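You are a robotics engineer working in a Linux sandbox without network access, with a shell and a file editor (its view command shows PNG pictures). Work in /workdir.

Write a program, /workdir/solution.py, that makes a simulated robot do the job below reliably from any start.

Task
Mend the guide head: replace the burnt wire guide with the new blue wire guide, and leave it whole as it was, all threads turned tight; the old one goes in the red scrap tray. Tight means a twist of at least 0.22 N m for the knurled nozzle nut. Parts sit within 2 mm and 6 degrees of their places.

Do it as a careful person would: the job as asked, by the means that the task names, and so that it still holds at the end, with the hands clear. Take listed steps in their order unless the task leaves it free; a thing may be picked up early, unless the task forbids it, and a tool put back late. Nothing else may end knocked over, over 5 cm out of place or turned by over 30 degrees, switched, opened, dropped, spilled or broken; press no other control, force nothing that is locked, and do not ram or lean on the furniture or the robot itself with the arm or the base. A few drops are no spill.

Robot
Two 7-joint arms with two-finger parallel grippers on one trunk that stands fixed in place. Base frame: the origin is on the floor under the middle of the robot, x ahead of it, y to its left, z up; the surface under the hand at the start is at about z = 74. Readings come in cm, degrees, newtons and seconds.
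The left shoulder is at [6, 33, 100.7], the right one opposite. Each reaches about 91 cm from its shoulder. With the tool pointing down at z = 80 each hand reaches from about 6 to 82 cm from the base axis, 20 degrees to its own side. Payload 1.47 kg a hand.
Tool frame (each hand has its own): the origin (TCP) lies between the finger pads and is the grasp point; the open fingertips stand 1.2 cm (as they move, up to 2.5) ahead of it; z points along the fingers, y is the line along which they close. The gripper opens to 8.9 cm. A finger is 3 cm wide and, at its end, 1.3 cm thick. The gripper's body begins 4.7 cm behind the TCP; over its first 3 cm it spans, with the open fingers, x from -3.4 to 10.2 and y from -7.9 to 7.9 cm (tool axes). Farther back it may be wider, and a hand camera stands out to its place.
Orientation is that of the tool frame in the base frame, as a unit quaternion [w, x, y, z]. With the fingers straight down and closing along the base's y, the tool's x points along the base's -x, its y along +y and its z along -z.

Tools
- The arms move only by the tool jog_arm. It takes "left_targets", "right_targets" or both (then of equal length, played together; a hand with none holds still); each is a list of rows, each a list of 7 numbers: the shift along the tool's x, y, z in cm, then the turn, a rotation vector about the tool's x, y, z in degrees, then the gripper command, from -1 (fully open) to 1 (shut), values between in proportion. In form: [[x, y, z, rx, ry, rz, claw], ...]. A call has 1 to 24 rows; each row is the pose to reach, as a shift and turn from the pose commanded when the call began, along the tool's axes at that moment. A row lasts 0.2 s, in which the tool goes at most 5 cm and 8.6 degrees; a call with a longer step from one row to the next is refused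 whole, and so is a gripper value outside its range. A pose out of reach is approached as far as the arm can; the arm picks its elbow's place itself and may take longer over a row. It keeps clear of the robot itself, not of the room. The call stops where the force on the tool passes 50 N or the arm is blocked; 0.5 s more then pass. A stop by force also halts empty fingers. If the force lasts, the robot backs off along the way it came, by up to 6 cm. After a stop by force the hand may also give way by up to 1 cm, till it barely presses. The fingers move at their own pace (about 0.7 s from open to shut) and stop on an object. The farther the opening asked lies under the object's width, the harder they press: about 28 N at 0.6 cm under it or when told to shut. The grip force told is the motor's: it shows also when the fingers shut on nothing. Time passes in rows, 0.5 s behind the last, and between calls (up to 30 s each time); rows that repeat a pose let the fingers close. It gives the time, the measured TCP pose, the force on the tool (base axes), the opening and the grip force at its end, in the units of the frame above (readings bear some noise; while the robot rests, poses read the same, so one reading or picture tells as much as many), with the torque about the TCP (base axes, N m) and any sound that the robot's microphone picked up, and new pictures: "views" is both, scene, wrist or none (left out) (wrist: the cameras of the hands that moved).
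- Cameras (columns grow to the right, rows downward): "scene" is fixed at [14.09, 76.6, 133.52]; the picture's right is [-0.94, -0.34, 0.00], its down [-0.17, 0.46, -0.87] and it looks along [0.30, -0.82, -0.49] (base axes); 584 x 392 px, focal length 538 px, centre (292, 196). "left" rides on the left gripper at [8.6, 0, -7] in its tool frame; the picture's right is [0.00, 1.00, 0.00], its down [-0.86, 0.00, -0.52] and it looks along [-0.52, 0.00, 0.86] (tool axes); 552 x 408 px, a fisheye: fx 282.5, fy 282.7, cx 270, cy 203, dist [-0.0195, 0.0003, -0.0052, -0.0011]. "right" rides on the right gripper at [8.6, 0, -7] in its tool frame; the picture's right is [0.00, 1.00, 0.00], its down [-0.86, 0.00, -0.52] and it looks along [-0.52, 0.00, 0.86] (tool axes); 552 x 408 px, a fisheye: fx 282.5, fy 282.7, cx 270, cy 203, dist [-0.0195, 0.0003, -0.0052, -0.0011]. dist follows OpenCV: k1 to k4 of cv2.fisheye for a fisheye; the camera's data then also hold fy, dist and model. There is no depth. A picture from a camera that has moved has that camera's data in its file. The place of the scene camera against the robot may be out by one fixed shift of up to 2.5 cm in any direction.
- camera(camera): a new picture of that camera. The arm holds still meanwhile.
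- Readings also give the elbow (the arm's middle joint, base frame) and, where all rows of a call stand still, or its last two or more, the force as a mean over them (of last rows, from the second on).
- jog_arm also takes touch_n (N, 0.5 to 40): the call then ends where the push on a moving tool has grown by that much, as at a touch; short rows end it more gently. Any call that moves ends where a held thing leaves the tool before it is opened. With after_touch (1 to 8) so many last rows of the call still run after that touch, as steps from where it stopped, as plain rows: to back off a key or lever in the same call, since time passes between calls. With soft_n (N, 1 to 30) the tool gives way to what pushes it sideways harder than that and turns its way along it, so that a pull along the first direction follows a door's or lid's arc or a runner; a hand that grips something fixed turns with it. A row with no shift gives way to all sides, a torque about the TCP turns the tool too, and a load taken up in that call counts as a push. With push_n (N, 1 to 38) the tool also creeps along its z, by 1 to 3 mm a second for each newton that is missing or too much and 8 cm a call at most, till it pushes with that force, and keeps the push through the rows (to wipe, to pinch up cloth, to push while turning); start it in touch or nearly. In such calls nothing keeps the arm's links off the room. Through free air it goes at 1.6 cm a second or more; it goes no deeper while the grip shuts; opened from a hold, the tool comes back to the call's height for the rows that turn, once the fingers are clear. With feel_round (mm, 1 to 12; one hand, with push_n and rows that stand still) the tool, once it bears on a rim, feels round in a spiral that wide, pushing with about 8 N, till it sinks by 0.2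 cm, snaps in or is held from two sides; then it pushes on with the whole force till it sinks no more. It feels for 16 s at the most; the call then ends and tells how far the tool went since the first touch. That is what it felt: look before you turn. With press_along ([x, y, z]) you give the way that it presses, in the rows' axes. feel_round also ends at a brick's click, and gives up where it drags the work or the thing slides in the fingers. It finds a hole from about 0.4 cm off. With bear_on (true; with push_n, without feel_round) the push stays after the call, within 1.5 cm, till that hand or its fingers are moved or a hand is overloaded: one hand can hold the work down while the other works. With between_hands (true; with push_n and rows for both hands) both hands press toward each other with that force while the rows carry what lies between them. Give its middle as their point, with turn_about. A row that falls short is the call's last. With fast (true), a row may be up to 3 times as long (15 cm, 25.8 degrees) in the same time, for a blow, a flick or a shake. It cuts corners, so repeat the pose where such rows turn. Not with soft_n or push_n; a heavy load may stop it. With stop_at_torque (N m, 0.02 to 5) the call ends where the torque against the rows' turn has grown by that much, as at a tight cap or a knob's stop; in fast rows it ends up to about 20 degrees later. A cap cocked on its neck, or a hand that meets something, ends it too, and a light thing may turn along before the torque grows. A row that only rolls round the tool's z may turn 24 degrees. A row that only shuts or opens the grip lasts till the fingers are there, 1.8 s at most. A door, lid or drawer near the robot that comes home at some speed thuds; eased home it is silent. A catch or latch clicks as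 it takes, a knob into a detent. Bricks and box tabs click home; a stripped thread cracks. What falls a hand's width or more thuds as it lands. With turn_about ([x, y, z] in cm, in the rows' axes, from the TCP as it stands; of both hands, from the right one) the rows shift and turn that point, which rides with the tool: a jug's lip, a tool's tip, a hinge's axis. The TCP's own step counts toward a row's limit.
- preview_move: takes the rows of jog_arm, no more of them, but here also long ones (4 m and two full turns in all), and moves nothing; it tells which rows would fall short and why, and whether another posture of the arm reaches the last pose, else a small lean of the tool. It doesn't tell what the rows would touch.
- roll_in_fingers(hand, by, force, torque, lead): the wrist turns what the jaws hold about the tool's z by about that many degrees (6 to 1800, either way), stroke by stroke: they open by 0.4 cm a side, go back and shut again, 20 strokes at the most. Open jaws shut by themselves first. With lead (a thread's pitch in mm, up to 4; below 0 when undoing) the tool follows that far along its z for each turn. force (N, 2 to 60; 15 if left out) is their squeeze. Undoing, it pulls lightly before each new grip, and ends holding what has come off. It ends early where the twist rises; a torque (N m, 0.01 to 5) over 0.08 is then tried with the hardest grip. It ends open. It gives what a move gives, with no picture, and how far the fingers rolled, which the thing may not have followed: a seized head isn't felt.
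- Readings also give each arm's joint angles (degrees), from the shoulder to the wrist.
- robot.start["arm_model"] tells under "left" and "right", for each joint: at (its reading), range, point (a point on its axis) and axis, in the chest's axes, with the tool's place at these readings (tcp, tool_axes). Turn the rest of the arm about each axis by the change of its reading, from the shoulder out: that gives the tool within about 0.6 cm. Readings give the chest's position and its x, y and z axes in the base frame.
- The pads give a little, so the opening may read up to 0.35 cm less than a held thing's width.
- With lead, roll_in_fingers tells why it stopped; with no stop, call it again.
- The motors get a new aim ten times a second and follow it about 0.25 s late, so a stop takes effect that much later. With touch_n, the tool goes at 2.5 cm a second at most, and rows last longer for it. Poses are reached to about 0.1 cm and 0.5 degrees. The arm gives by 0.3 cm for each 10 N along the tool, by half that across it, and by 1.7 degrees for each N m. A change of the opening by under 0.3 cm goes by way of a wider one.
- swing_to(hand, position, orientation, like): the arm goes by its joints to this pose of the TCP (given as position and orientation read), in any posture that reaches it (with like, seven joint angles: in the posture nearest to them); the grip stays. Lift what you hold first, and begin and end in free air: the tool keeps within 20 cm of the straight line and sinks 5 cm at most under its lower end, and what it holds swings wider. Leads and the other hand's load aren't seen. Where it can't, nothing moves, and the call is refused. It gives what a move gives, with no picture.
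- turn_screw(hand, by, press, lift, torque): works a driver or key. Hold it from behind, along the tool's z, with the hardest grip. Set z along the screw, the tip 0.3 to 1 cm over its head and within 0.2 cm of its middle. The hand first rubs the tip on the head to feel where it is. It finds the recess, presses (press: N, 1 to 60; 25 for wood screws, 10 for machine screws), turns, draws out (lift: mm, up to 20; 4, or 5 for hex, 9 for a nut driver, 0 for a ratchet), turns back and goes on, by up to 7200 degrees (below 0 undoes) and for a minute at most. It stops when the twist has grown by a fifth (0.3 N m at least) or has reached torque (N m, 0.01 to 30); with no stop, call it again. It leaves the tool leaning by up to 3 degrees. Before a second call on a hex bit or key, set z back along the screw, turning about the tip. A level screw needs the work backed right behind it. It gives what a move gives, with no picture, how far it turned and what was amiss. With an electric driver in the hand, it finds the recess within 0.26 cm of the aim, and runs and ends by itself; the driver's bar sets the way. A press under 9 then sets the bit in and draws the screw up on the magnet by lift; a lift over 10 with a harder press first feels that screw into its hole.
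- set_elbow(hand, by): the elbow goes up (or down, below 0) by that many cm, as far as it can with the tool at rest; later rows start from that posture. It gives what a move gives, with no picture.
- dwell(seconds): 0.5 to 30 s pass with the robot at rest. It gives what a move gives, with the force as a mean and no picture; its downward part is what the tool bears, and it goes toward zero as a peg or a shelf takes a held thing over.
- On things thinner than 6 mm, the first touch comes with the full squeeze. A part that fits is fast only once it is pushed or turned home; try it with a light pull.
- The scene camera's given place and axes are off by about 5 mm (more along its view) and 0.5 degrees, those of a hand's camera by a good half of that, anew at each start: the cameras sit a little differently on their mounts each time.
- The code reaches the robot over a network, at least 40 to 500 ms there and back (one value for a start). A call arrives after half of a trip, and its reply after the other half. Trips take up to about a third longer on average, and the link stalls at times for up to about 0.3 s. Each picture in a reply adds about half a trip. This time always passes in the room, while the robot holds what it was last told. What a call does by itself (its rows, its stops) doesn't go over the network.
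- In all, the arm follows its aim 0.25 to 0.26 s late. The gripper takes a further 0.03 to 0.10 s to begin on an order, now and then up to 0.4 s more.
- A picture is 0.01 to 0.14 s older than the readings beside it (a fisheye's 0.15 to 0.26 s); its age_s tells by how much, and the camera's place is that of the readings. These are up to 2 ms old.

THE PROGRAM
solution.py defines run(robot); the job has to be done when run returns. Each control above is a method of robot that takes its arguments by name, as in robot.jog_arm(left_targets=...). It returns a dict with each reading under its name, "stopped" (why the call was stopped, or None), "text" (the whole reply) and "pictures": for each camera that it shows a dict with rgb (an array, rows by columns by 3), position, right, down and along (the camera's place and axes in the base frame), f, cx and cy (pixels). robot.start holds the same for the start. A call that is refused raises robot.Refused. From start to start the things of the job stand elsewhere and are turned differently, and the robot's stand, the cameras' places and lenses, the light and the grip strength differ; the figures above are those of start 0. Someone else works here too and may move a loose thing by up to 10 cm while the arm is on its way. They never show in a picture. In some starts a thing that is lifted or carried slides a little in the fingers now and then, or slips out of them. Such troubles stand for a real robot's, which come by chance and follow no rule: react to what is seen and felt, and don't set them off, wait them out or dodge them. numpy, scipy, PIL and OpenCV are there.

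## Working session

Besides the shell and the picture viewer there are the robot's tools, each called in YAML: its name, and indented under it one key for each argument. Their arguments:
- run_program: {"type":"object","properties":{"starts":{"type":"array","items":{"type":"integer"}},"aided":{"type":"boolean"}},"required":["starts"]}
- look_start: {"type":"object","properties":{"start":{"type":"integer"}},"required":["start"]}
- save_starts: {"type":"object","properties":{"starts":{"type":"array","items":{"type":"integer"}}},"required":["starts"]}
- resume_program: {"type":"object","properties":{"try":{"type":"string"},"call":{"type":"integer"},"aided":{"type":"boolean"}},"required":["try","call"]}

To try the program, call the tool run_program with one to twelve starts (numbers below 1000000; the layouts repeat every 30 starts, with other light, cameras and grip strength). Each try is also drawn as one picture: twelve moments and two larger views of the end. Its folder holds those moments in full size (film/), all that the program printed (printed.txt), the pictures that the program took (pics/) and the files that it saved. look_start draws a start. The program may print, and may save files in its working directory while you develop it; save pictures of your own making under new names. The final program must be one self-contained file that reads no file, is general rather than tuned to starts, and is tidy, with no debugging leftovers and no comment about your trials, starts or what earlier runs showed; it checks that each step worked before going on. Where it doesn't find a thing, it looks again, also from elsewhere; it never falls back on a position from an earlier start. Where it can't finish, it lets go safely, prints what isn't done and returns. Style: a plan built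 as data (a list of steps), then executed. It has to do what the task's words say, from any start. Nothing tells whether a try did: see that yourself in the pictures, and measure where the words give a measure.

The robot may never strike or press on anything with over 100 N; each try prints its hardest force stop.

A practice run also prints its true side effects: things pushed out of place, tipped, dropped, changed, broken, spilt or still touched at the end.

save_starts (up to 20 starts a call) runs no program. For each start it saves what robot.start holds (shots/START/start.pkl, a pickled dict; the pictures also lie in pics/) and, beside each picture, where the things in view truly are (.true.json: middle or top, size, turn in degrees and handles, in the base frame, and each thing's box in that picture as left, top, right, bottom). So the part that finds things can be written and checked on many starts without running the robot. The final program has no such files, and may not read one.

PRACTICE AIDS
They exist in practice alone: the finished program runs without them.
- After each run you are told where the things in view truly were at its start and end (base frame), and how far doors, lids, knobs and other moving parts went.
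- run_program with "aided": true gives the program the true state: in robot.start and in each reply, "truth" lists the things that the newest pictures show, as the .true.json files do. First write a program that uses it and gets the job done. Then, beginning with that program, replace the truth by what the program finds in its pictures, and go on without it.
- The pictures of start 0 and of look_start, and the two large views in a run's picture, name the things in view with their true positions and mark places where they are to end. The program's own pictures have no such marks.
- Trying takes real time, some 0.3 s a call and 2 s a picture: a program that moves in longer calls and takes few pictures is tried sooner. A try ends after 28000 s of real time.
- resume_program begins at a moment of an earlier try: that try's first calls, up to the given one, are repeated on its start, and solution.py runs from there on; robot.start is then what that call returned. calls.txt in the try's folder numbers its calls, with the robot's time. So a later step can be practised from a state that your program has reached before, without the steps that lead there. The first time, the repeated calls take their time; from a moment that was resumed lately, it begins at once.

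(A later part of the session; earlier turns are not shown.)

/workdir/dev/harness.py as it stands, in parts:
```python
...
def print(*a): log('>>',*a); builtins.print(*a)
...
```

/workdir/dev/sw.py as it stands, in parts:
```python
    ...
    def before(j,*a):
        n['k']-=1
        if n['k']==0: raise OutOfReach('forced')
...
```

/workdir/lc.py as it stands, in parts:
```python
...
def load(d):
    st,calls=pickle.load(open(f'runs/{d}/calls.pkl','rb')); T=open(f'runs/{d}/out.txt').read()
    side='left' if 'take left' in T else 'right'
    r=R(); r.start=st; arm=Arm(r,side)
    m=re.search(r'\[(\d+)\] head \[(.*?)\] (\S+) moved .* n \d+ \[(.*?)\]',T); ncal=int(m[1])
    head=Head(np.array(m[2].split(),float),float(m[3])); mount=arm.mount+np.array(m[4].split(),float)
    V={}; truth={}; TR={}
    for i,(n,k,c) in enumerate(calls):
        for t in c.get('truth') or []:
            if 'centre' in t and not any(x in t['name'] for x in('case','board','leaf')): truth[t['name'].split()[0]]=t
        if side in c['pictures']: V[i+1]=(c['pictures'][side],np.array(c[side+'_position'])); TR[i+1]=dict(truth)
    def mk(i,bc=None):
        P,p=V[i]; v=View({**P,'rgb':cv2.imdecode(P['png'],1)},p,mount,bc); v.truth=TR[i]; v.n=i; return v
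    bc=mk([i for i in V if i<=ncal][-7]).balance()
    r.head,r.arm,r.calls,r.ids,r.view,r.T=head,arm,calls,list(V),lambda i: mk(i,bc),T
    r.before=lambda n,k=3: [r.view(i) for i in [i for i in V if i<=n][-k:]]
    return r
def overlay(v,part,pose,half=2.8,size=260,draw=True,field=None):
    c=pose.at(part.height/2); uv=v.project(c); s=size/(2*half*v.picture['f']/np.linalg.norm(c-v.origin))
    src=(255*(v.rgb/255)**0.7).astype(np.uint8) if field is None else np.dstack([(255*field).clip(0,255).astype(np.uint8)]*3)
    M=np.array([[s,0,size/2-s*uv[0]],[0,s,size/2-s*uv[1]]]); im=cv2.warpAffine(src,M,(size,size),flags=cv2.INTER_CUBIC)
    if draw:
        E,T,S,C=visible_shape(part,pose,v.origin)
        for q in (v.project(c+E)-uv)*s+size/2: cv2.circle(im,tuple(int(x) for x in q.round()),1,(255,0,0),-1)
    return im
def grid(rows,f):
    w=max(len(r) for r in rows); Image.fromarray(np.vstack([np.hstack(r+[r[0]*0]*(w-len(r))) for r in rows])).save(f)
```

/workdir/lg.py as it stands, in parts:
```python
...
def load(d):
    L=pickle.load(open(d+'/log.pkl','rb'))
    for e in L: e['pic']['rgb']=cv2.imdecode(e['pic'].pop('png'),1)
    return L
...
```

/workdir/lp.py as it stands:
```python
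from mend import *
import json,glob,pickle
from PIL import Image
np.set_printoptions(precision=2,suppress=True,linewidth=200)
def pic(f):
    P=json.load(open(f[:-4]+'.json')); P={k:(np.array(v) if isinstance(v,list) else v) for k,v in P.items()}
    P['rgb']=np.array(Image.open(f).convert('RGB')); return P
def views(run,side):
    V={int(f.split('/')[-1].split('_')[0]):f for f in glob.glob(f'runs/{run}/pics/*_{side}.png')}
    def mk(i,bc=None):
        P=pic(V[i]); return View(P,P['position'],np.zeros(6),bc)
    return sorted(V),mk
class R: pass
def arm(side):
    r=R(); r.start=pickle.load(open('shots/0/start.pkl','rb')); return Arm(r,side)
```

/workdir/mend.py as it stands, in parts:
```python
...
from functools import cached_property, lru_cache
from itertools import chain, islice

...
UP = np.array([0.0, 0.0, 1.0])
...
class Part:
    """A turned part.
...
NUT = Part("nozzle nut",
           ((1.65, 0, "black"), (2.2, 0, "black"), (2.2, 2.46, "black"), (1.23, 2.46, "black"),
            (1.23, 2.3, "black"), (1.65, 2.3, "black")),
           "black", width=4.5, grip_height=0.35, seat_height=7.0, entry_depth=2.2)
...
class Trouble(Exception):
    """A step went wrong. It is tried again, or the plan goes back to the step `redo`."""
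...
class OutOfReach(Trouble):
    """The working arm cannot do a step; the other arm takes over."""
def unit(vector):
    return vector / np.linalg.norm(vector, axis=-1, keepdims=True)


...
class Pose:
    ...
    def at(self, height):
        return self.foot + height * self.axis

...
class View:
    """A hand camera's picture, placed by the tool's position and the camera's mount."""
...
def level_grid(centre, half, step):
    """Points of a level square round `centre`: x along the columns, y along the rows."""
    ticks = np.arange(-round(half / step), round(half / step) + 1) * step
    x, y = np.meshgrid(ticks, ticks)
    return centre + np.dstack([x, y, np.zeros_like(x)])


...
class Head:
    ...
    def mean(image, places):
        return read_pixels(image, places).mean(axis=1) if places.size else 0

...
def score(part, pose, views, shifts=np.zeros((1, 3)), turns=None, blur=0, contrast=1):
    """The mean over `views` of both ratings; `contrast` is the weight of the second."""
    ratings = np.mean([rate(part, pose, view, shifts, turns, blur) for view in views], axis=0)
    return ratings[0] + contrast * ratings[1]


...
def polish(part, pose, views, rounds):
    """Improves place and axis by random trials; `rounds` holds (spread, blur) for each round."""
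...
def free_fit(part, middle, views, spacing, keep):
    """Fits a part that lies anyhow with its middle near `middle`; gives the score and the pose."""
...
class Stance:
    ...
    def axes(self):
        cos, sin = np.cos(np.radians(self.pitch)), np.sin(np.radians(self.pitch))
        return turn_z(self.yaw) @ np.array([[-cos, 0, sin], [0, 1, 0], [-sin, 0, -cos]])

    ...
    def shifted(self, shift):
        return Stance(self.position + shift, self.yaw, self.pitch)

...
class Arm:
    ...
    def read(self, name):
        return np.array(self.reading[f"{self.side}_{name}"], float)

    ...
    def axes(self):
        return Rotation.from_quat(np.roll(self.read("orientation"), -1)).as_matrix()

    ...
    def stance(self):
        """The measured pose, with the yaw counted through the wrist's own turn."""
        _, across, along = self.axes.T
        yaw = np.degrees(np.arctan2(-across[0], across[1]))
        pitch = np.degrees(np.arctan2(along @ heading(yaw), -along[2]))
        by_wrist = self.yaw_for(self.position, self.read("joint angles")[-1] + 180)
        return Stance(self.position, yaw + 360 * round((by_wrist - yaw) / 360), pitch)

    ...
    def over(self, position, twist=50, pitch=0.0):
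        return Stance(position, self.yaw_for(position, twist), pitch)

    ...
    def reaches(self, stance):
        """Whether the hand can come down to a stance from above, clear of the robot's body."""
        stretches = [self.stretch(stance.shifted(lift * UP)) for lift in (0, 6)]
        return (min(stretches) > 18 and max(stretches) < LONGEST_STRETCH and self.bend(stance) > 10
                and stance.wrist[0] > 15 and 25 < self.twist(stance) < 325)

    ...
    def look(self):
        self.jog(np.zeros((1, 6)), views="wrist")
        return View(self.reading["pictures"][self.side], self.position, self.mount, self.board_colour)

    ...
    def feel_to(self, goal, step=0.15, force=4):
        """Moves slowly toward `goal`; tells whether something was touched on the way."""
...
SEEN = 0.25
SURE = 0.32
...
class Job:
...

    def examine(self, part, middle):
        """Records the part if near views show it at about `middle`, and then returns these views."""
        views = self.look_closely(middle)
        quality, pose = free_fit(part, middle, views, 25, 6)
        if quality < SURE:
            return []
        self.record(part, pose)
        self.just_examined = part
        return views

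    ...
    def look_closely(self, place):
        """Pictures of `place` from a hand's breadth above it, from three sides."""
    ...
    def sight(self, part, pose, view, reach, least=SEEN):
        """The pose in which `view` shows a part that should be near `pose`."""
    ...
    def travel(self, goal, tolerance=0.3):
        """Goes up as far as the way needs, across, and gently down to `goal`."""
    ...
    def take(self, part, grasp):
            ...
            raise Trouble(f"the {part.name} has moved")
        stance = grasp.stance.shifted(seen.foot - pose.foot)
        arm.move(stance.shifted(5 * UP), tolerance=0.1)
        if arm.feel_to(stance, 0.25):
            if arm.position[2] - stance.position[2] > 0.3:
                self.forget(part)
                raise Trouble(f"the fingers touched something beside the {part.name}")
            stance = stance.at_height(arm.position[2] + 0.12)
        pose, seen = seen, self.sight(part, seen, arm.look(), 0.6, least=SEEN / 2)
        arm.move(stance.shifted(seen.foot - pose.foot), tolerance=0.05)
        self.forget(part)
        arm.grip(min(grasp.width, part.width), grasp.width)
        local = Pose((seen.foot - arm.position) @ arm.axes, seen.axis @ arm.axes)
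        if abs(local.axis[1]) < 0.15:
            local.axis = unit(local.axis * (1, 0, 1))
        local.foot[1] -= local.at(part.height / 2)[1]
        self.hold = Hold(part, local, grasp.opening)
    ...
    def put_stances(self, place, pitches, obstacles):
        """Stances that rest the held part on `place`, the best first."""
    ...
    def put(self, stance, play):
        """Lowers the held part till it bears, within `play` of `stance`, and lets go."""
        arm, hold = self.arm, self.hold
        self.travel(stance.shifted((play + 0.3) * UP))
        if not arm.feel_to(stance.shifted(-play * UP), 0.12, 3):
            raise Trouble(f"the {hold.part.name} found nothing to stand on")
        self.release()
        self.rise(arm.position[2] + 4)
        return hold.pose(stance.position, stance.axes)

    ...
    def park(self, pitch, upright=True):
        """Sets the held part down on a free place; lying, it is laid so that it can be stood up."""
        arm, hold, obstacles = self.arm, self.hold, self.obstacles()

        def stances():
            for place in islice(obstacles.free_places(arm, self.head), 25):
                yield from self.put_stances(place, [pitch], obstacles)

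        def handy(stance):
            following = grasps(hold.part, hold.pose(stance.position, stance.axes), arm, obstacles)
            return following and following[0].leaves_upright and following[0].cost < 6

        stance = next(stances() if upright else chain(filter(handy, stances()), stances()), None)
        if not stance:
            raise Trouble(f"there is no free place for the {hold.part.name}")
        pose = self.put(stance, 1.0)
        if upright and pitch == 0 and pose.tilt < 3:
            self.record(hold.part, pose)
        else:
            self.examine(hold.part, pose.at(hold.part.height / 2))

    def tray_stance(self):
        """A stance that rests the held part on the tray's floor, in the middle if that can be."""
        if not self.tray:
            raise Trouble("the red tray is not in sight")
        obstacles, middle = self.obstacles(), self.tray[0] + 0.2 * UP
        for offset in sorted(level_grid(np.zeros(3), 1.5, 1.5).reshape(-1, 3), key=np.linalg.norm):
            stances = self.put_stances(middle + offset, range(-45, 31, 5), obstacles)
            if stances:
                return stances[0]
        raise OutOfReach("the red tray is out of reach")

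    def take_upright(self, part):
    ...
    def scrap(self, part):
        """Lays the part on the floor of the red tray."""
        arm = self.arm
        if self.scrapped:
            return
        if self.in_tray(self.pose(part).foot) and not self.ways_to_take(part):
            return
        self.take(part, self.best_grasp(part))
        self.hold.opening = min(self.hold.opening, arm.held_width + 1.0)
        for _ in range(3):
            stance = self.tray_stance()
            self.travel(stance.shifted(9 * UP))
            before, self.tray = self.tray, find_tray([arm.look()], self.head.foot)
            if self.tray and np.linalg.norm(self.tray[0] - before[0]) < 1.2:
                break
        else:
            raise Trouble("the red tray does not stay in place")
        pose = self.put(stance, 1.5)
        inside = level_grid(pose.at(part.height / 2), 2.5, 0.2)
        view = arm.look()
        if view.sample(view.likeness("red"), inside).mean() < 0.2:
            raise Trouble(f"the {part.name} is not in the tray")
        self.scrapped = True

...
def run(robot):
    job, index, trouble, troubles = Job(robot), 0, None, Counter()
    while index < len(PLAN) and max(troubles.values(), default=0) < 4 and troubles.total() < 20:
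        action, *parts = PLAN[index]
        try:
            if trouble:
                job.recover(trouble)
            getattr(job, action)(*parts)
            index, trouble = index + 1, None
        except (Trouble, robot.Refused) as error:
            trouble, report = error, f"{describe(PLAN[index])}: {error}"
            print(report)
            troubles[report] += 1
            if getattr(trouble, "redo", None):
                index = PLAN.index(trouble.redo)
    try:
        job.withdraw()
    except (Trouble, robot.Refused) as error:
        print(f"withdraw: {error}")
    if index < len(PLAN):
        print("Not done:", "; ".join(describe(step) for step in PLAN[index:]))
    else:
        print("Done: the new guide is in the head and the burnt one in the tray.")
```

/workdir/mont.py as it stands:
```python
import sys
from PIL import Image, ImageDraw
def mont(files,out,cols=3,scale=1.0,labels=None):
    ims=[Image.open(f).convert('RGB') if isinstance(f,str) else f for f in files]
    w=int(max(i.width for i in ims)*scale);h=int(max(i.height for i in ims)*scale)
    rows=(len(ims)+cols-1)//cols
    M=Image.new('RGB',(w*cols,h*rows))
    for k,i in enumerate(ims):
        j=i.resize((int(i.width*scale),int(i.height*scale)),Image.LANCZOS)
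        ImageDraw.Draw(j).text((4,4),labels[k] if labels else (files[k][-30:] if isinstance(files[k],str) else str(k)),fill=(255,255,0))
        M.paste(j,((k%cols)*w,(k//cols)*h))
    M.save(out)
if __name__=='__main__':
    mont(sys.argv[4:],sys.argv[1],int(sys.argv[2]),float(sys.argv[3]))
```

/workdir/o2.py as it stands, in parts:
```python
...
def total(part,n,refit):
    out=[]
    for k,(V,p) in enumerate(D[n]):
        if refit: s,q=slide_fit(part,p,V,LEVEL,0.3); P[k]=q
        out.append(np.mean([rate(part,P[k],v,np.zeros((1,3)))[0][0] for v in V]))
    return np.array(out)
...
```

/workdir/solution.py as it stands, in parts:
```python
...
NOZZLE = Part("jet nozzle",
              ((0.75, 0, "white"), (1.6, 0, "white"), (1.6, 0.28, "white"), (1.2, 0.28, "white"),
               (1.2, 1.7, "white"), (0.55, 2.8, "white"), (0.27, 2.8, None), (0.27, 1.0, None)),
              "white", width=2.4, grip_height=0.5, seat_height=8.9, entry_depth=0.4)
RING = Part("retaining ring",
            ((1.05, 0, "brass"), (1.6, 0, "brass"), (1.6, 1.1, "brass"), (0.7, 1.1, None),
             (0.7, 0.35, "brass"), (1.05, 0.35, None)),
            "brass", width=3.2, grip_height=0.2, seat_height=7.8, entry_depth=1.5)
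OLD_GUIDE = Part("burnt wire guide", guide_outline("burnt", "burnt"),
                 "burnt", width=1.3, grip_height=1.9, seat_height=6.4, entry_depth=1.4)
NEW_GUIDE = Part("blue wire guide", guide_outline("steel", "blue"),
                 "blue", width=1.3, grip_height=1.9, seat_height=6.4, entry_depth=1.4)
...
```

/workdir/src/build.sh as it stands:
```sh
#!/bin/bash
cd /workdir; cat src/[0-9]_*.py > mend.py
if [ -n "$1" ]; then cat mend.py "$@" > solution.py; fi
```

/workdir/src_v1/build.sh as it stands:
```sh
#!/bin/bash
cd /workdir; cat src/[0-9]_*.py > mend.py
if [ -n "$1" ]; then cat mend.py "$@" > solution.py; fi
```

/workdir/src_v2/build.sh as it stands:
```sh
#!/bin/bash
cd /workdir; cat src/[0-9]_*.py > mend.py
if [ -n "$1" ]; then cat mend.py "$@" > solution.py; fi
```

```bash
cd /workdir && cat > t8.py <<'E'
from lp import *
L,Rr=arm('left'),arm('right')
for s in range(30):
    T={}
    for f in glob.glob(f'shots/{s}/pics/*.true.json'):
        for t in json.load(open(f))['things']: T[t['name']]=np.array(t.get('centre') or t.get('top'),float)
    g=lambda *ks: next((T[k] for k in ks if k in T),np.full(3,np.nan)).copy()
    h=g('jet nozzle','knurled nozzle nut','guide head'); h[2]=75; tr=g('red scrap tray'); b=g('blue wire guide')
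    d=lambda a,p: round(float(np.linalg.norm((p-a.shoulder)[:2]))) if np.isfinite(p[0]) else None
    print(s,h[:2],[ (a.side[0],bool(np.isfinite(h[0]) and a.reaches(a.over(h+15*UP))),d(a,h),d(a,tr),d(a,b)) for a in (L,Rr)])
E
python3 t8.py
```

```text
0 [33. 13.] [('l', True, 34, 59, 39), ('r', True, 53, 57, 61)]
1 [33.  8.] [('l', True, 37, 48, 60), ('r', True, 49, 39, 53)]
2 [33.  3.] [('l', True, 40, 53, 58), ('r', True, 45, 31, 53)]
3 [67.2 -6.4] [('l', False, 73, 82, 69), ('r', True, 67, 83, 72)]
4 [38.  8.] [('l', True, 41, 65, 54), ('r', True, 52, 58, 53)]
5 [33.  8.] [('l', True, 37, 60, 47), ('r', True, 49, 41, 57)]
6 [38.  3.] [('l', True, 44, 53, 58), ('r', True, 48, 38, 57)]
7 [43. 13.] [('l', True, 42, 52, 64), ('r', True, 59, 50, 61)]
8 [33.  8.] [('l', True, 37, 51, 45), ('r', True, 49, 38, 56)]
9 [33.  8.] [('l', True, 37, 60, 50), ('r', True, 49, 55, 38)]
10 [33.  8.] [('l', True, 37, 49, 51), ('r', True, 49, 35, 42)]
11 [33.  8.] [('l', True, 37, 51, 60), ('r', True, 49, 37, 47)]
12 [33. 13.] [('l', True, 34, 54, 44), ('r', True, 53, 44, 48)]
13 [33.  3.] [('l', True, 40, 53, 61), ('r', True, 45, 31, 49)]
14 [38.  8.] [('l', True, 41, 63, 48), ('r', True, 52, 44, 56)]
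15 [33.  8.] [('l', True, 37, 48, 56), ('r', True, 49, 40, 38)]
16 [38. 13.] [('l', True, 38, 47, 33), ('r', True, 56, 45, 64)]
17 [33. -2.] [('l', True, 44, 65, 47), ('r', True, 41, 36, 50)]
18 [33. 18.] [('l', True, 31, 44, 26), ('r', True, 58, 65, 52)]
19 [38.  3.] [('l', True, 44, 56, 64), ('r', True, 48, 36, 43)]
20 [53.  8.] [('l', True, 53, 62, 68), ('r', True, 62, 51, 71)]
21 [38. 18.] [('l', True, 35, 56, 46), ('r', True, 60, 50, 60)]
22 [38.  3.] [('l', True, 44, 65, 65), ('r', True, 48, 42, 56)]
23 [38.  8.] [('l', True, 41, 55, 33), ('r', True, 52, 41, 49)]
24 [53.  8.] [('l', True, 53, 62, 61), ('r', True, 62, 51, 60)]
25 [33. 18.] [('l', True, 31, 45, 49), ('r', True, 58, 46, 60)]
26 [33.  3.] [('l', True, 40, 61, 53), ('r', True, 45, 53, 44)]
27 [38. -2.] [('l', True, 47, 74, 65), ('r', True, 45, 46, 53)]
28 [33. -2.] [('l', True, 44, 69, 52), ('r', True, 41, 51, 45)]
29 [38. 18.] [('l', True, 35, 44, 54), ('r', True, 60, 45, 60)]
```

```bash
cd /workdir && cat > t9.py <<'E'
from lc import *
rows=[]
for run,n,mid in (('027_start11',744,(44.46,4.01,77.28)),('027_start11',821,(44.46,4.01,77.21)),('027_start11',781,(44.07,7.23,76.29)),('027_start27',529,(49.3,2.2,77.2))):
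    r=load(run); V=r.before(n)
    if run.endswith('27'):
        print([l for l in r.T.split('\n') if '[529]' in l]); continue
    q,p=free_fit(NUT,np.array(mid),V,25,6); t=Pose(p.at(NUT.height),-p.axis)
    q2,t2=polish(NUT,t,V,[(0.06,0),(0.04,0),(0.03,0)])
    print(n,q,p,score(NUT,t,V)[0],q2,t2)
    rows.append([overlay(v,NUT,p,half=3.5,draw=False) for v in V]+[overlay(V[0],NUT,p,half=3.5),overlay(V[0],NUT,t2,half=3.5)])
grid(rows,'/tmp/o.png')
E
python3 t9.py
```

```text
Traceback (most recent call last):
  File "/workdir/t9.py", line 4, in <module>
    r=load(run); V=r.before(n)
  File "/workdir/lc.py", line 21, in load
    bc=mk([i for i in V if i<=ncal][-7]).balance()
          ~~~~~~~~~~~~~~~~~~~~~~~~~^^^^
IndexError: list index out of range
```

View /tmp/o.png

```text
The path /tmp/o.png does not exist. Please provide a valid path.
```

```bash
cd /workdir && python3 - <<'E'
s=open('lc.py').read()
s=s.replace("side='left' if 'take left' in T else 'right'","side=re.findall(r'take (left|right)',T)[-1]")
s=s.replace("m=re.search(r'\\[(\\d+)\\] head \\[(.*?)\\] (\\S+) moved .* n \\d+ \\[(.*?)\\]',T);","m=list(re.finditer(r'\\[(\\d+)\\] head \\[(.*?)\\] (\\S+) moved .* n \\d+ \\[(.*?)\\]',T))[-1];")
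open('lc.py','w').write(s)
E
python3 t9.py
```

```text
744 0.6909993155351213 Pose(foot=array([44.1 ,  2.84, 77.31]), axis=array([ 0.29,  0.96, -0.02])) 0.6834470882289198 0.6818832571434025 Pose(foot=array([44.81,  5.19, 77.26]), axis=array([-0.29, -0.96,  0.01]))
821 0.694920732984627 Pose(foot=array([44.1 ,  2.82, 77.23]), axis=array([ 0.29,  0.96, -0.02])) 0.6861640340775292 0.6833805151613873 Pose(foot=array([44.81,  5.17, 77.18]), axis=array([-0.29, -0.96,  0.01]))
781 0.47920553090237494 Pose(foot=array([44.04,  7.22, 77.52]), axis=array([ 0.01,  0.01, -1.  ])) 0.45012082166723927 0.4584256682759167 Pose(foot=array([44.07,  7.24, 75.04]), axis=array([-0.03, -0.01,  1.  ]))
['    [529] free 25 q 0.70 at [49.44  1.93 77.23] tilt 90 err [ 0.04 -0.07  0.03] true tilt 90 dt 2.96', '  [529] take right [49.19  2.63 78.52] twist 110.23 pitch 30 put -60.34 True open 6.00 cost 0.65']
```

View /tmp/o.png

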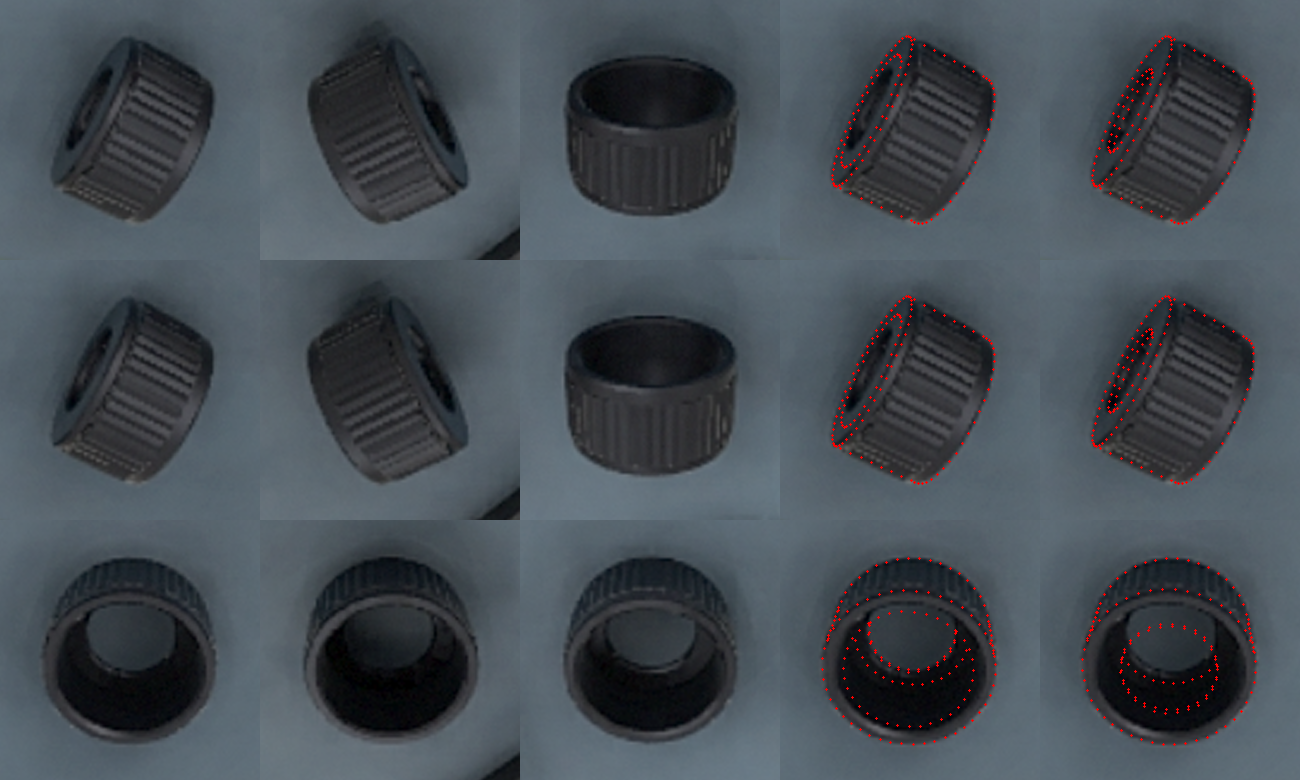

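```bash
cd /workdir && cat bench.py | head -60; cat mkbench.py | head -50
```

```text
import os; os.environ['OMP_NUM_THREADS']='1'; os.environ['OPENBLAS_NUM_THREADS']='1'
from lc import *
import mend,sys,time,functools
from multiprocessing import Pool
cv2.setNumThreads(1)
B=pickle.load(open('bench.pkl','rb'))
L=functools.lru_cache(2)(load)
def one(i):
    b=B[i]; V=[L(b['d']).view(k) for k in b['ids']]; p=KEYS[b['part']]; rng=np.random.default_rng(i)
    st=b['c']+rng.uniform(-1,1,3)*(0.5 if b['near'] else 0.8) if b['true'] else b['at']
    if not b['near']: V=Job.clearest(p,st,V)
    t=time.time(); q,pose=free_fit(p,st,V,*((20,8) if b['near'] else (40,2)))
    return q,np.linalg.norm(pose.at(p.height/2)-b['c']),abs(pose.tilt-b['tilt']),np.mean([rate(p,pose,v,np.zeros((1,3)),None,0) for v in V],0).ravel(),time.time()-t,pose
if __name__=='__main__':
    exec(sys.argv[1],mend.__dict__)
    sel=eval(sys.argv[2]) if len(sys.argv)>2 else (lambda i,b: b['true'] and (b['tilt']>0 or i%3==0) or not b['true'] and (b['q']>0.115))
    I=[i for i,b in enumerate(B) if sel(i,b)]
    with Pool(2) as P: R=P.map(one,I,chunksize=4)
    pickle.dump(dict(zip(I,R)),open('benchres.pkl','wb'))
    for near in (1,0):
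        for i,r in sorted(zip(I,R),key=lambda x:(B[x[0]]['part'],B[x[0]]['tilt'])):
            b=B[i]
            if b['near']==near and b['true']: print('near' if near else 'far ',i,b['part'][:5],b['tilt'],'q %.2f err %.2f %.0f'%r[:3],r[3],'BAD' if r[1]>(0.22 if near else 0.6) or (near and r[2]>6) else '')
        print('false',[(i,round(r[0],2),r[3].round(2).tolist()) for i,r in sorted(zip(I,R),key=lambda x:-x[1][0]) if B[i]['near']==near and not B[i]['true']][:6])
    print('time',np.mean([r[4] for r in R]))
from lc import *
import glob,sys,os
B=pickle.load(open('bench.pkl','rb')) if os.path.exists('bench.pkl') else []
for d in sys.argv[1:]:
    r=load(d); part=None; seen=set(); lastlocate=None; cnt={}
    for l in r.T.split('\n'):
        m=re.search(r'\] t \S+ (locate|set_aside|scrap|fit) (.*)',l)
        if m: part=[k for k,p in KEYS.items() if p.name==m[2]][0]
        m=re.search(r'\[(\d+)\] free (\d+) q (\S+) at \[(.*?)\]',l)
        if not m: continue
        n=int(m[1]); at=np.array(m[4].split(),float); near=m[2]=='20'
        ids=[i for i in r.ids if i<=n][-3:] if near else [i for i in r.ids if i<=n][-4:]
        if not near and n==int(re.search(r'\[(\d+)\] head',r.T)[1]): ids=[i for i in r.ids if i<=n][-7:-3]
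        t=r.view(ids[-1]).truth.get(part)
        if not t: continue
        c=np.array(t['centre']); true=np.linalg.norm(at-c)<2
        key=(part,near,true,tuple((c if true else at/3).round()))
        cnt[key]=cnt.get(key,0)+1
        if cnt[key]>(3 if true and t['tilt'] else 1): continue
        if not true and np.linalg.norm(at-c)<4: continue
        B.append(dict(d=d,ids=ids,part=part,near=near,true=true,c=c,tilt=t['tilt'],at=at,q=float(m[3])))
pickle.dump(B,open('bench.pkl','wb'))
import collections; print(collections.Counter((b['part'],b['near'],b['true'],b['tilt']>0 and b['true']) for b in B))
```

```bash
cd /workdir && cat > t10.py <<'E'
from lc import *
r=load('027_start11')
def nut(rin=1.87,rh=1.23,rc=1.95,zc=2.2,h=2.5,lid=2.25,R=2.2):
    return Part('nozzle nut',((rin,0,'black'),(R,0,'black'),(R,zc,'black'),(rc,h,'black'),(rh,h,'black'),(rh,lid,'black'),(rin,lid,'black')),'black',4.5,.35,7,2.2)
N=nut()
cases=[(r.before(744),Pose(np.array([44.81,5.19,77.26]),unit(np.array([-0.29,-0.96,0])))),(r.before(781),Pose(np.array([44.04,7.22,77.52]),-UP))]
rows=[]
for V,p in cases:
    q,p=polish(N,p,V,[(0.06,0),(0.04,0),(0.03,0),(.02,0)]); print(q,p)
    rows.append([overlay(v,N,p,half=3,size=420,draw=False) for v in V]); rows.append([overlay(v,N,p,half=3,size=420) for v in V])
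grid(rows,'/tmp/o.png')
E
python3 t10.py
```

```text
0.630276399414956 Pose(foot=array([44.82,  5.13, 77.41]), axis=array([-0.3 , -0.95,  0.01]))
0.5529086007722607 Pose(foot=array([44.06,  7.29, 77.48]), axis=array([ 0.  , -0.03, -1.  ]))
```

View /tmp/o.png

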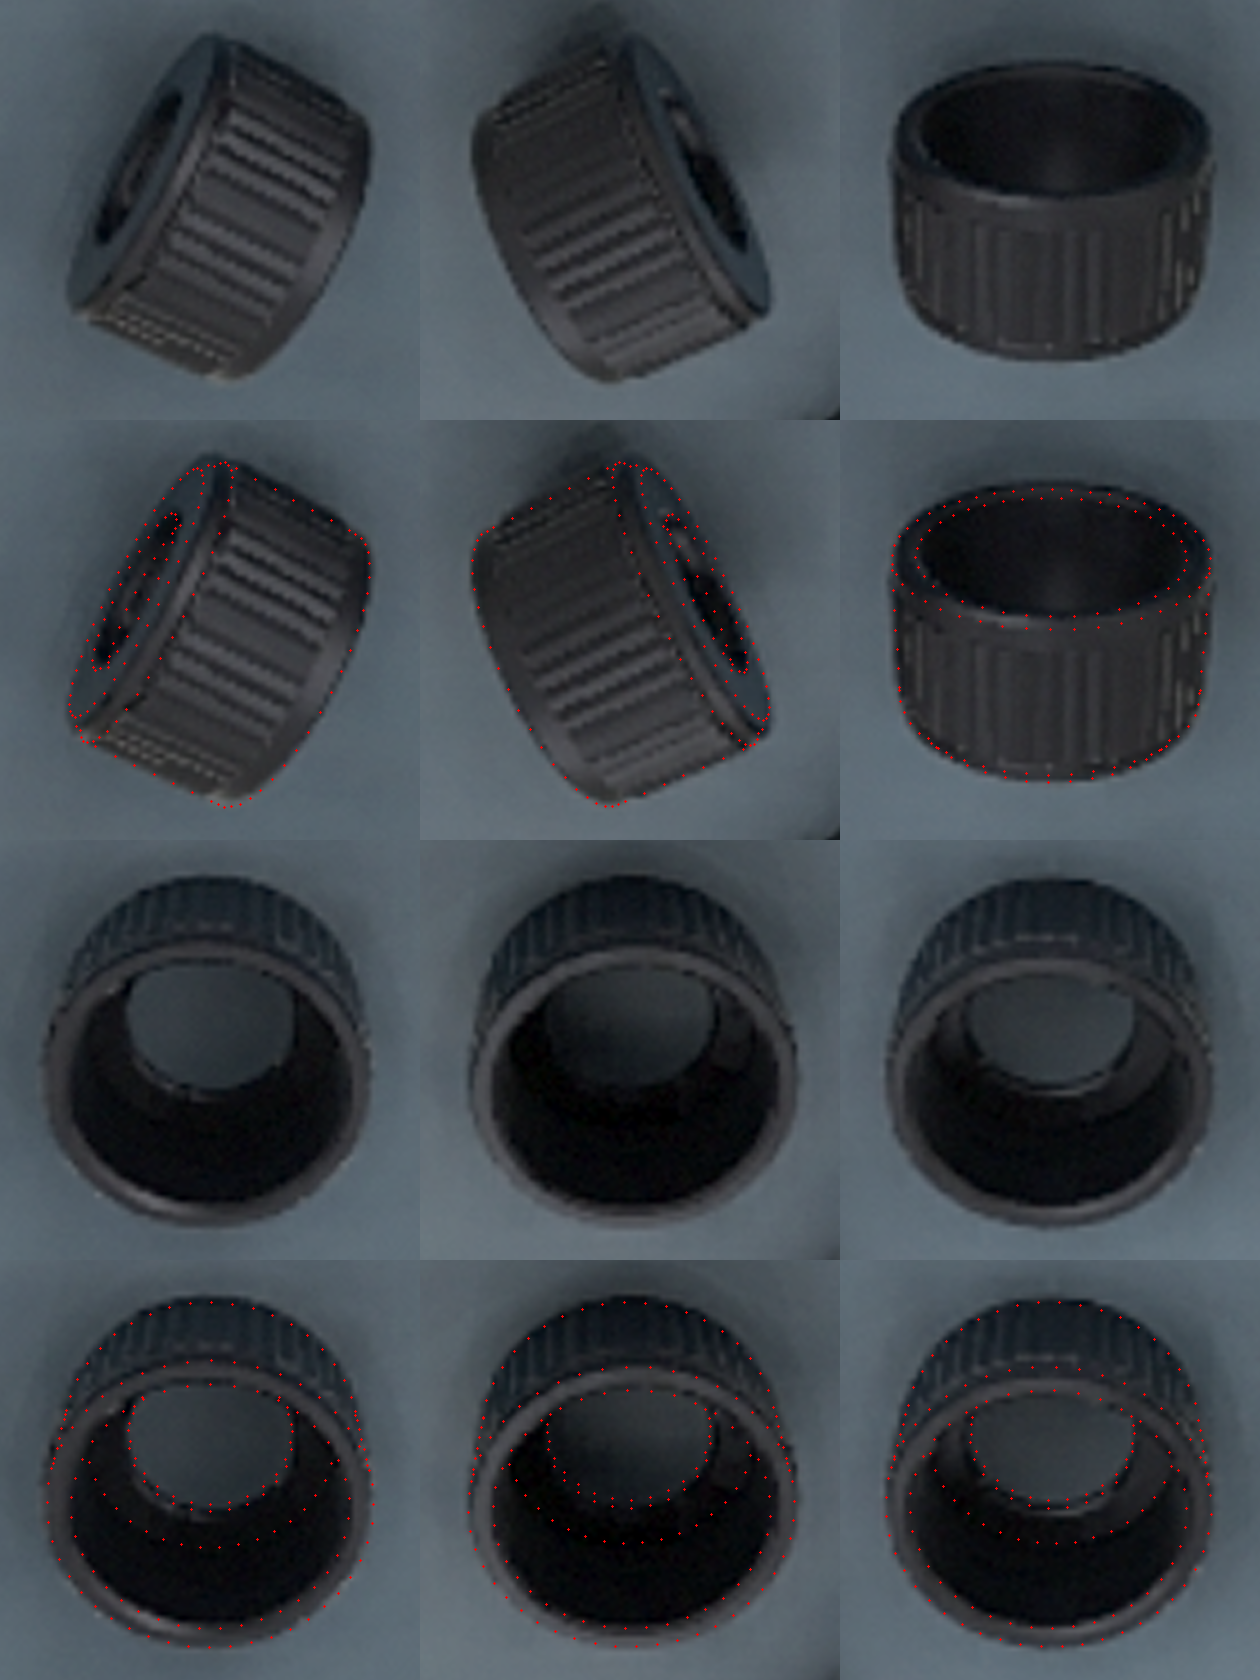

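```bash
cd /workdir && cat > t11.py <<'E'
import os; os.environ['OMP_NUM_THREADS']='1'
from lc import *
import glob
C=[]
for d in sorted(glob.glob('runs/0[12]*')):
    d=d[5:]
    if not os.path.exists(f'runs/{d}/calls.pkl') or not os.path.exists(f'runs/{d}/out.txt'): continue
    T=open(f'runs/{d}/out.txt').read().split('\n'); part=None; L=[]
    for l in T:
        m=re.search(r'\] t \S+ (locate|set_aside|scrap|fit) (.*)',l)
        if m: part=m[2]
        m=re.search(r'\[(\d+)\] free (20|25) q (\S+) at \[(.*?)\] tilt (\d+) err \[(.*?)\] true tilt (\d+)',l)
        if m and part and 'nut' in part and np.linalg.norm(np.array(m[6].split(),float))<0.5: L.append((int(m[1]),np.array(m[4].split(),float),int(m[5]),int(m[7]),float(m[3])))
    if L:
        try: r=load(d)
        except Exception as e: print(d,'fail',e); continue
        for n,at,t,tt,q in L:
            V=r.before(n)
            if V and V[-1].n==n: C.append((d,n,at,t,tt,q,[(v.picture,v.tcp,r_m,v.board_colour) for v in V for r_m in [np.r_[(v.origin-v.tcp)@v.given_axes.T,Rotation.from_matrix(v.axes@v.given_axes.T).as_rotvec(degrees=True)]]])); print(d,n,at,t,tt,q)
pickle.dump(C,open('nuts.pkl','wb'))
E
python3 t11.py; nproc
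```

```text
016_start1 342 [47.72 -1.33 76.34] 1 0 0.42
017_start3 413 [57.59  2.39 76.34] 1 0 0.43
021_start10 127 [33.01  7.99 83.63] 1 0 0.56
021_start10 161 [44.53  7.95 76.27] 0 0 0.7
021_start10 608 [44.94  7.92 76.26] 1 0 0.73
021_start11 454 [40.45  9.52 76.99] 156 162 0.38
021_start11 495 [40.25  9.54 77.01] 163 162 0.33
021_start11 532 [40.27  9.55 77.04] 163 162 0.34
021_start11 572 [40.28  9.55 77.06] 163 162 0.37
021_start13 132 [42.72  3.04 76.28] 0 0 0.69
021_start5 518 [40.01 -5.05 77.3 ] 32 32 0.82
021_start5 556 [44.47  8.04 76.29] 1 0 0.73
021_start8 126 [32.96  8.   83.74] 0 0 0.53
021_start8 165 [33.02 20.9  76.35] 1 0 0.63
021_start8 483 [56.08 22.36 75.4 ] 179 180 0.64
021_start8 520 [44.09 12.05 77.34] 90 90 0.67
021_start8 557 [47.75  9.84 76.41] 2 0 0.69
027_start11 585 [54.27 -7.93 75.39] 175 180 0.53
027_start11 646 [ 54.43 -10.73  75.4 ] 174 180 0.52
027_start11 701 [43.61  6.24 76.28] 179 180 0.44
027_start11 744 [44.46  4.01 77.28] 91 90 0.69
027_start11 781 [44.07  7.23 76.29] 179 180 0.48
027_start11 821 [44.46  4.01 77.21] 91 90 0.69
027_start11 864 [44.37  8.08 76.28] 178 180 0.45
027_start14 487 [49.52 12.63 76.3 ] 0 0 0.71
027_start24 527 [46.3  20.81 76.32] 1 0 0.74
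027_start27 487 [51.47 -2.17 76.3 ] 179 180 0.52
027_start27 529 [49.44  1.93 77.23] 90 90 0.7
027_start27 566 [49.25  2.85 76.32] 0 0 0.71
027_start27 617 [46.93  1.21 76.31] 1 0 0.65
027_start3 142 [56.74  3.29 76.19] 1 0 0.6
2
```

```bash
cd /workdir && cat > t12.py <<'E'
import os; os.environ['OMP_NUM_THREADS']='1'; os.environ['OPENBLAS_NUM_THREADS']='1'
from lc import *
import mend,sys
from multiprocessing import Pool
cv2.setNumThreads(1)
C=pickle.load(open('nuts.pkl','rb'))
VV=[[View(*a) for a in c[6]] for c in C]
if not os.path.exists('nutposes.pkl'):
    P=[]
    for c,V in zip(C,VV):
        q,p=free_fit(NUT,c[2],V,25,6)
        if c[0]=='027_start11' and c[1] in(744,821) and p.axis[1]>0: p=Pose(p.at(NUT.height),-p.axis)
        P.append(p); print(c[:2],round(p.tilt),c[4])
    pickle.dump(P,open('nutposes.pkl','wb'))
P=pickle.load(open('nutposes.pkl','rb'))
def nut(rin=1.87,rh=1.23,h=2.46,lid=2.3,R=2.2,bore='black'):
    return Part('nozzle nut',((rin,0,'black'),(R,0,'black'),(R,h,'black'),(rh,h,'black'),(rh,lid,bore),(rin,lid,bore)),'black',4.5,.35,7,2.2)
RS=[(0.06,0),(0.04,0),(0.03,0)]
def ev(kw):
    N=nut(**kw); out=[]
    for V,p in zip(VV,P):
        m=p.at(1.23)
        out.append([polish(N,Pose(m-s*p.axis*N.height/2,s*p.axis),V,RS)[0] for s in (1,-1)])
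    return np.array(out)
if __name__=='__main__':
    exec(sys.argv[2] if len(sys.argv)>2 else '',mend.__dict__)
    K=eval(sys.argv[1]); T=np.array([c[4] for c in C])
    with Pool(2) as pool:
        for kw,o in zip(K,pool.imap(ev,K)):
            d=o[:,0]-o[:,1]; print(kw)
            for name,s in (('up',T<40),('side',T==90),('down',T>150)): print('   ',name,'q %.2f min %.2f'%(o[s,0].mean(),o[s,0].min()),'margin',np.sort(d[s])[:8].round(2))
E
python3 t12.py "[dict(rin=1.65),dict(rin=1.8),dict(rin=1.87),dict(rin=1.92),dict(rin=1.87,rh=1.3),dict(rin=1.87,rh=1.3,h=2.55,lid=2.35),dict(rin=1.87,rh=1.3,h=2.5,lid=2.4,R=2.17),dict(rin=1.87,rh=1.3,h=2.55,lid=2.35,R=2.25)]"
```

```text
('016_start1', 342) 1 0
('017_start3', 413) 1 0
('021_start10', 127) 0 0
('021_start10', 161) 0 0
('021_start10', 608) 0 0
('021_start11', 454) 156 162
('021_start11', 495) 155 162
('021_start11', 532) 18 162
('021_start11', 572) 156 162
('021_start13', 132) 0 0
('021_start5', 518) 32 32
('021_start5', 556) 1 0
('021_start8', 126) 1 0
('021_start8', 165) 1 0
('021_start8', 483) 179 180
('021_start8', 520) 90 90
('021_start8', 557) 2 0
('027_start11', 585) 175 180
('027_start11', 646) 174 180
('027_start11', 701) 179 180
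('027_start11', 744) 89 90
('027_start11', 781) 179 180
('027_start11', 821) 89 90
('027_start11', 864) 178 180
('027_start14', 487) 1 0
('027_start24', 527) 1 0
('027_start27', 487) 178 180
('027_start27', 529) 90 90
('027_start27', 566) 1 0
('027_start27', 617) 1 0
('027_start3', 142) 12 0
{'rin': 1.65}
    up q 0.66 min 0.37 margin [0.06 0.11 0.13 0.15 0.17 0.18 0.2  0.2 ]
    side q 0.69 min 0.68 margin [-0.01 -0.01  0.02  0.02]
    down q 0.46 min 0.34 margin [0.   0.02 0.03 0.03 0.03 0.05 0.05 0.06]
{'rin': 1.8}
    up q 0.68 min 0.37 margin [0.04 0.13 0.15 0.15 0.19 0.2  0.2  0.21]
    side q 0.69 min 0.68 margin [-0.01 -0.    0.02  0.03]
    down q 0.52 min 0.34 margin [-0.09  0.07  0.09  0.1   0.1   0.1   0.1   0.12]
{'rin': 1.87}
    up q 0.68 min 0.37 margin [0.04 0.14 0.16 0.16 0.2  0.21 0.21 0.22]
    side q 0.69 min 0.68 margin [-0.02 -0.01  0.01  0.03]
    down q 0.55 min 0.33 margin [-0.12  0.11  0.11  0.12  0.13  0.13  0.13  0.15]
{'rin': 1.92}
    up q 0.69 min 0.37 margin [0.04 0.15 0.17 0.17 0.21 0.22 0.22 0.23]
    side q 0.69 min 0.67 margin [-0.03 -0.02  0.01  0.02]
    down q 0.54 min 0.34 margin [-0.1   0.09  0.12  0.12  0.12  0.13  0.14  0.15]
{'rin': 1.87, 'rh': 1.3}
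    up q 0.70 min 0.38 margin [0.04 0.13 0.15 0.19 0.24 0.24 0.24 0.24]
    side q 0.68 min 0.67 margin [-0.03 -0.02 -0.    0.02]
    down q 0.53 min 0.32 margin [-0.12  0.1   0.11  0.11  0.13  0.13  0.13  0.15]
{'rin': 1.87, 'rh': 1.3, 'h': 2.55, 'lid': 2.35}
    up q 0.69 min 0.38 margin [0.06 0.14 0.14 0.17 0.22 0.23 0.23 0.23]
    side q 0.68 min 0.66 margin [0.   0.01 0.01 0.04]
    down q 0.53 min 0.34 margin [-0.11  0.09  0.1   0.1   0.11  0.12  0.13  0.14]
{'rin': 1.87, 'rh': 1.3, 'h': 2.5, 'lid': 2.4, 'R': 2.17}
    up q 0.62 min 0.37 margin [0.04 0.12 0.13 0.15 0.15 0.16 0.16 0.17]
    side q 0.67 min 0.65 margin [-0.03 -0.01  0.01  0.02]
    down q 0.52 min 0.35 margin [-0.06  0.09  0.1   0.1   0.1   0.11  0.11  0.11]
{'rin': 1.87, 'rh': 1.3, 'h': 2.55, 'lid': 2.35, 'R': 2.25}
    up q 0.67 min 0.37 margin [0.04 0.12 0.13 0.17 0.22 0.22 0.22 0.23]
    side q 0.64 min 0.61 margin [0.01 0.01 0.02 0.04]
    down q 0.52 min 0.34 margin [-0.12  0.1   0.11  0.11  0.12  0.12  0.13  0.14]
```

```bash
cd /workdir && cp -r src src_v3 && python3 - <<'E'
import re
def sub(f,a,b):
    s=open(f).read(); assert s.count(a)==1,(f,a,s.count(a)); open(f,'w').write(s.replace(a,b))
sub('src/1_data.py','''((1.65, 0, "black"), (2.2, 0, "black"), (2.2, 2.46, "black"), (1.23, 2.46, "black"),
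            (1.23, 2.3, "black"), (1.65, 2.3, "black")),''','''((1.87, 0, "black"), (2.2, 0, "black"), (2.2, 2.46, "black"), (1.26, 2.46, "black"),
            (1.26, 2.3, "black"), (1.87, 2.3, "black")),''')
J='src/5_job.py'
sub(J,'''    def examine(self, part, middle):
        """Records the part if near views show it at about `middle`, and then returns these views."""
        views = self.look_closely(middle)
        quality, pose = free_fit(part, middle, views, 25, 6)
        if quality < SURE:
            return []
''','''    def examine(self, part, middle, laid_along=UP):
        """Records the part if near views show it at about `middle`, and then returns these views.

        If it lies and its two ends look alike, the way in which it was laid down decides.
        """
        views = self.look_closely(middle)
        quality, pose = free_fit(part, middle, views, 25, 6)
        if quality < SURE:
            return []
        if abs(pose.tilt - 90) < 20 and pose.axis @ laid_along < -0.7:
            turned = Pose(pose.at(part.height), -pose.axis)
            pose = turned if score(part, turned, views)[0] > 0.85 * quality else pose
''')
sub(J,'''            self.examine(hold.part, pose.at(hold.part.height / 2))
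''','''            self.examine(hold.part, pose.at(hold.part.height / 2), pose.axis)
''')
sub(J,'''self.sight(part, seen, arm.look(), 0.6, least=SEEN / 2)''','''self.sight(part, seen, arm.look(), 0.2, least=SEEN / 2)''')
sub(J,'''        """Lowers the held part till it bears, within `play` of `stance`, and lets go."""
        arm, hold = self.arm, self.hold
        self.travel(stance.shifted((play + 0.3) * UP))
        if not arm.feel_to(stance.shifted(-play * UP), 0.12, 3):
''','''        """Lowers the held part till it bears, within `play` of `stance`, and lets go.

        With no play, it is let go at `stance` whether it bears or not.
        """
        arm, hold = self.arm, self.hold
        self.travel(stance.shifted((play + 0.3) * UP))
        if not arm.feel_to(stance.shifted(-play * UP), 0.12, 3) and play:
''')
sub(J,'''        """A stance that rests the held part on the tray's floor, in the middle if that can be."""
        if not self.tray:
            raise Trouble("the red tray is not in sight")
        obstacles, middle = self.obstacles(), self.tray[0] + 0.2 * UP
        for offset in sorted(level_grid(np.zeros(3), 1.5, 1.5).reshape(-1, 3), key=np.linalg.norm):
            stances = self.put_stances(middle + offset, range(-45, 31, 5), obstacles)
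            if stances:
                return stances[0]
        raise OutOfReach("the red tray is out of reach")
''','''        """A stance that brings the held part into the tray, and its height over the tray's floor.

        The part goes onto the middle of the floor if the hand has room and reach for that.
        """
        if not self.tray:
            raise Trouble("the red tray is not in sight")
        obstacles, middle = self.obstacles(), self.tray[0] + 0.2 * UP
        offsets = sorted(level_grid(np.zeros(3), 1.5, 1.5).reshape(-1, 3), key=np.linalg.norm)
        for height, offset in product((0, 1, 2, 3), offsets):
            stances = self.put_stances(middle + offset + height * UP, range(-55, 31, 5), obstacles)
            if stances:
                return stances[0], height
        raise OutOfReach("the red tray is out of reach")
''')
sub(J,'''            stance = self.tray_stance()
''','''            stance, height = self.tray_stance()
''')
sub(J,'''        pose = self.put(stance, 1.5)
''','''        pose = self.put(stance, 0 if height else 1.5)
''')
sub(J,'''max(troubles.values(), default=0) < 4 and troubles.total() < 20''','''max(troubles.values(), default=0) < 8 and troubles.total() < 30''')
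sub('src/1_data.py','from itertools import chain, islice','from itertools import chain, islice, product')
E
src/build.sh; sed -n '/def scrap/,/self.scrapped = True/p' mend.py
```

```text
    def scrap(self, part):
        """Lays the part on the floor of the red tray."""
        arm = self.arm
        if self.scrapped:
            return
        if self.in_tray(self.pose(part).foot) and not self.ways_to_take(part):
            return
        self.take(part, self.best_grasp(part))
        self.hold.opening = min(self.hold.opening, arm.held_width + 1.0)
        for _ in range(3):
            stance, height = self.tray_stance()
            self.travel(stance.shifted(9 * UP))
            before, self.tray = self.tray, find_tray([arm.look()], self.head.foot)
            if self.tray and np.linalg.norm(self.tray[0] - before[0]) < 1.2:
                break
        else:
            raise Trouble("the red tray does not stay in place")
        pose = self.put(stance, 0 if height else 1.5)
        inside = level_grid(pose.at(part.height / 2), 2.5, 0.2)
        view = arm.look()
        if view.sample(view.likeness("red"), inside).mean() < 0.2:
            raise Trouble(f"the {part.name} is not in the tray")
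        self.scrapped = True
```

```bash
cd /workdir && cat > dev/d2.py <<'E'
SEED=2
def DROPS(rng):
    S=[('set_aside',NUT),('set_aside',NOZZLE),('set_aside',RING),('scrap',OLD_GUIDE),('fit',NEW_GUIDE),('fit',RING),('fit',NOZZLE),('fit',NUT)]
    return [S[3],S[7],S[7],S[0]]
E
src/build.sh dev/harness.py dev/drops.py dev/d2.py; python3 -c "import ast;ast.parse(open('solution.py').read())"
```

```text
(no output)
```

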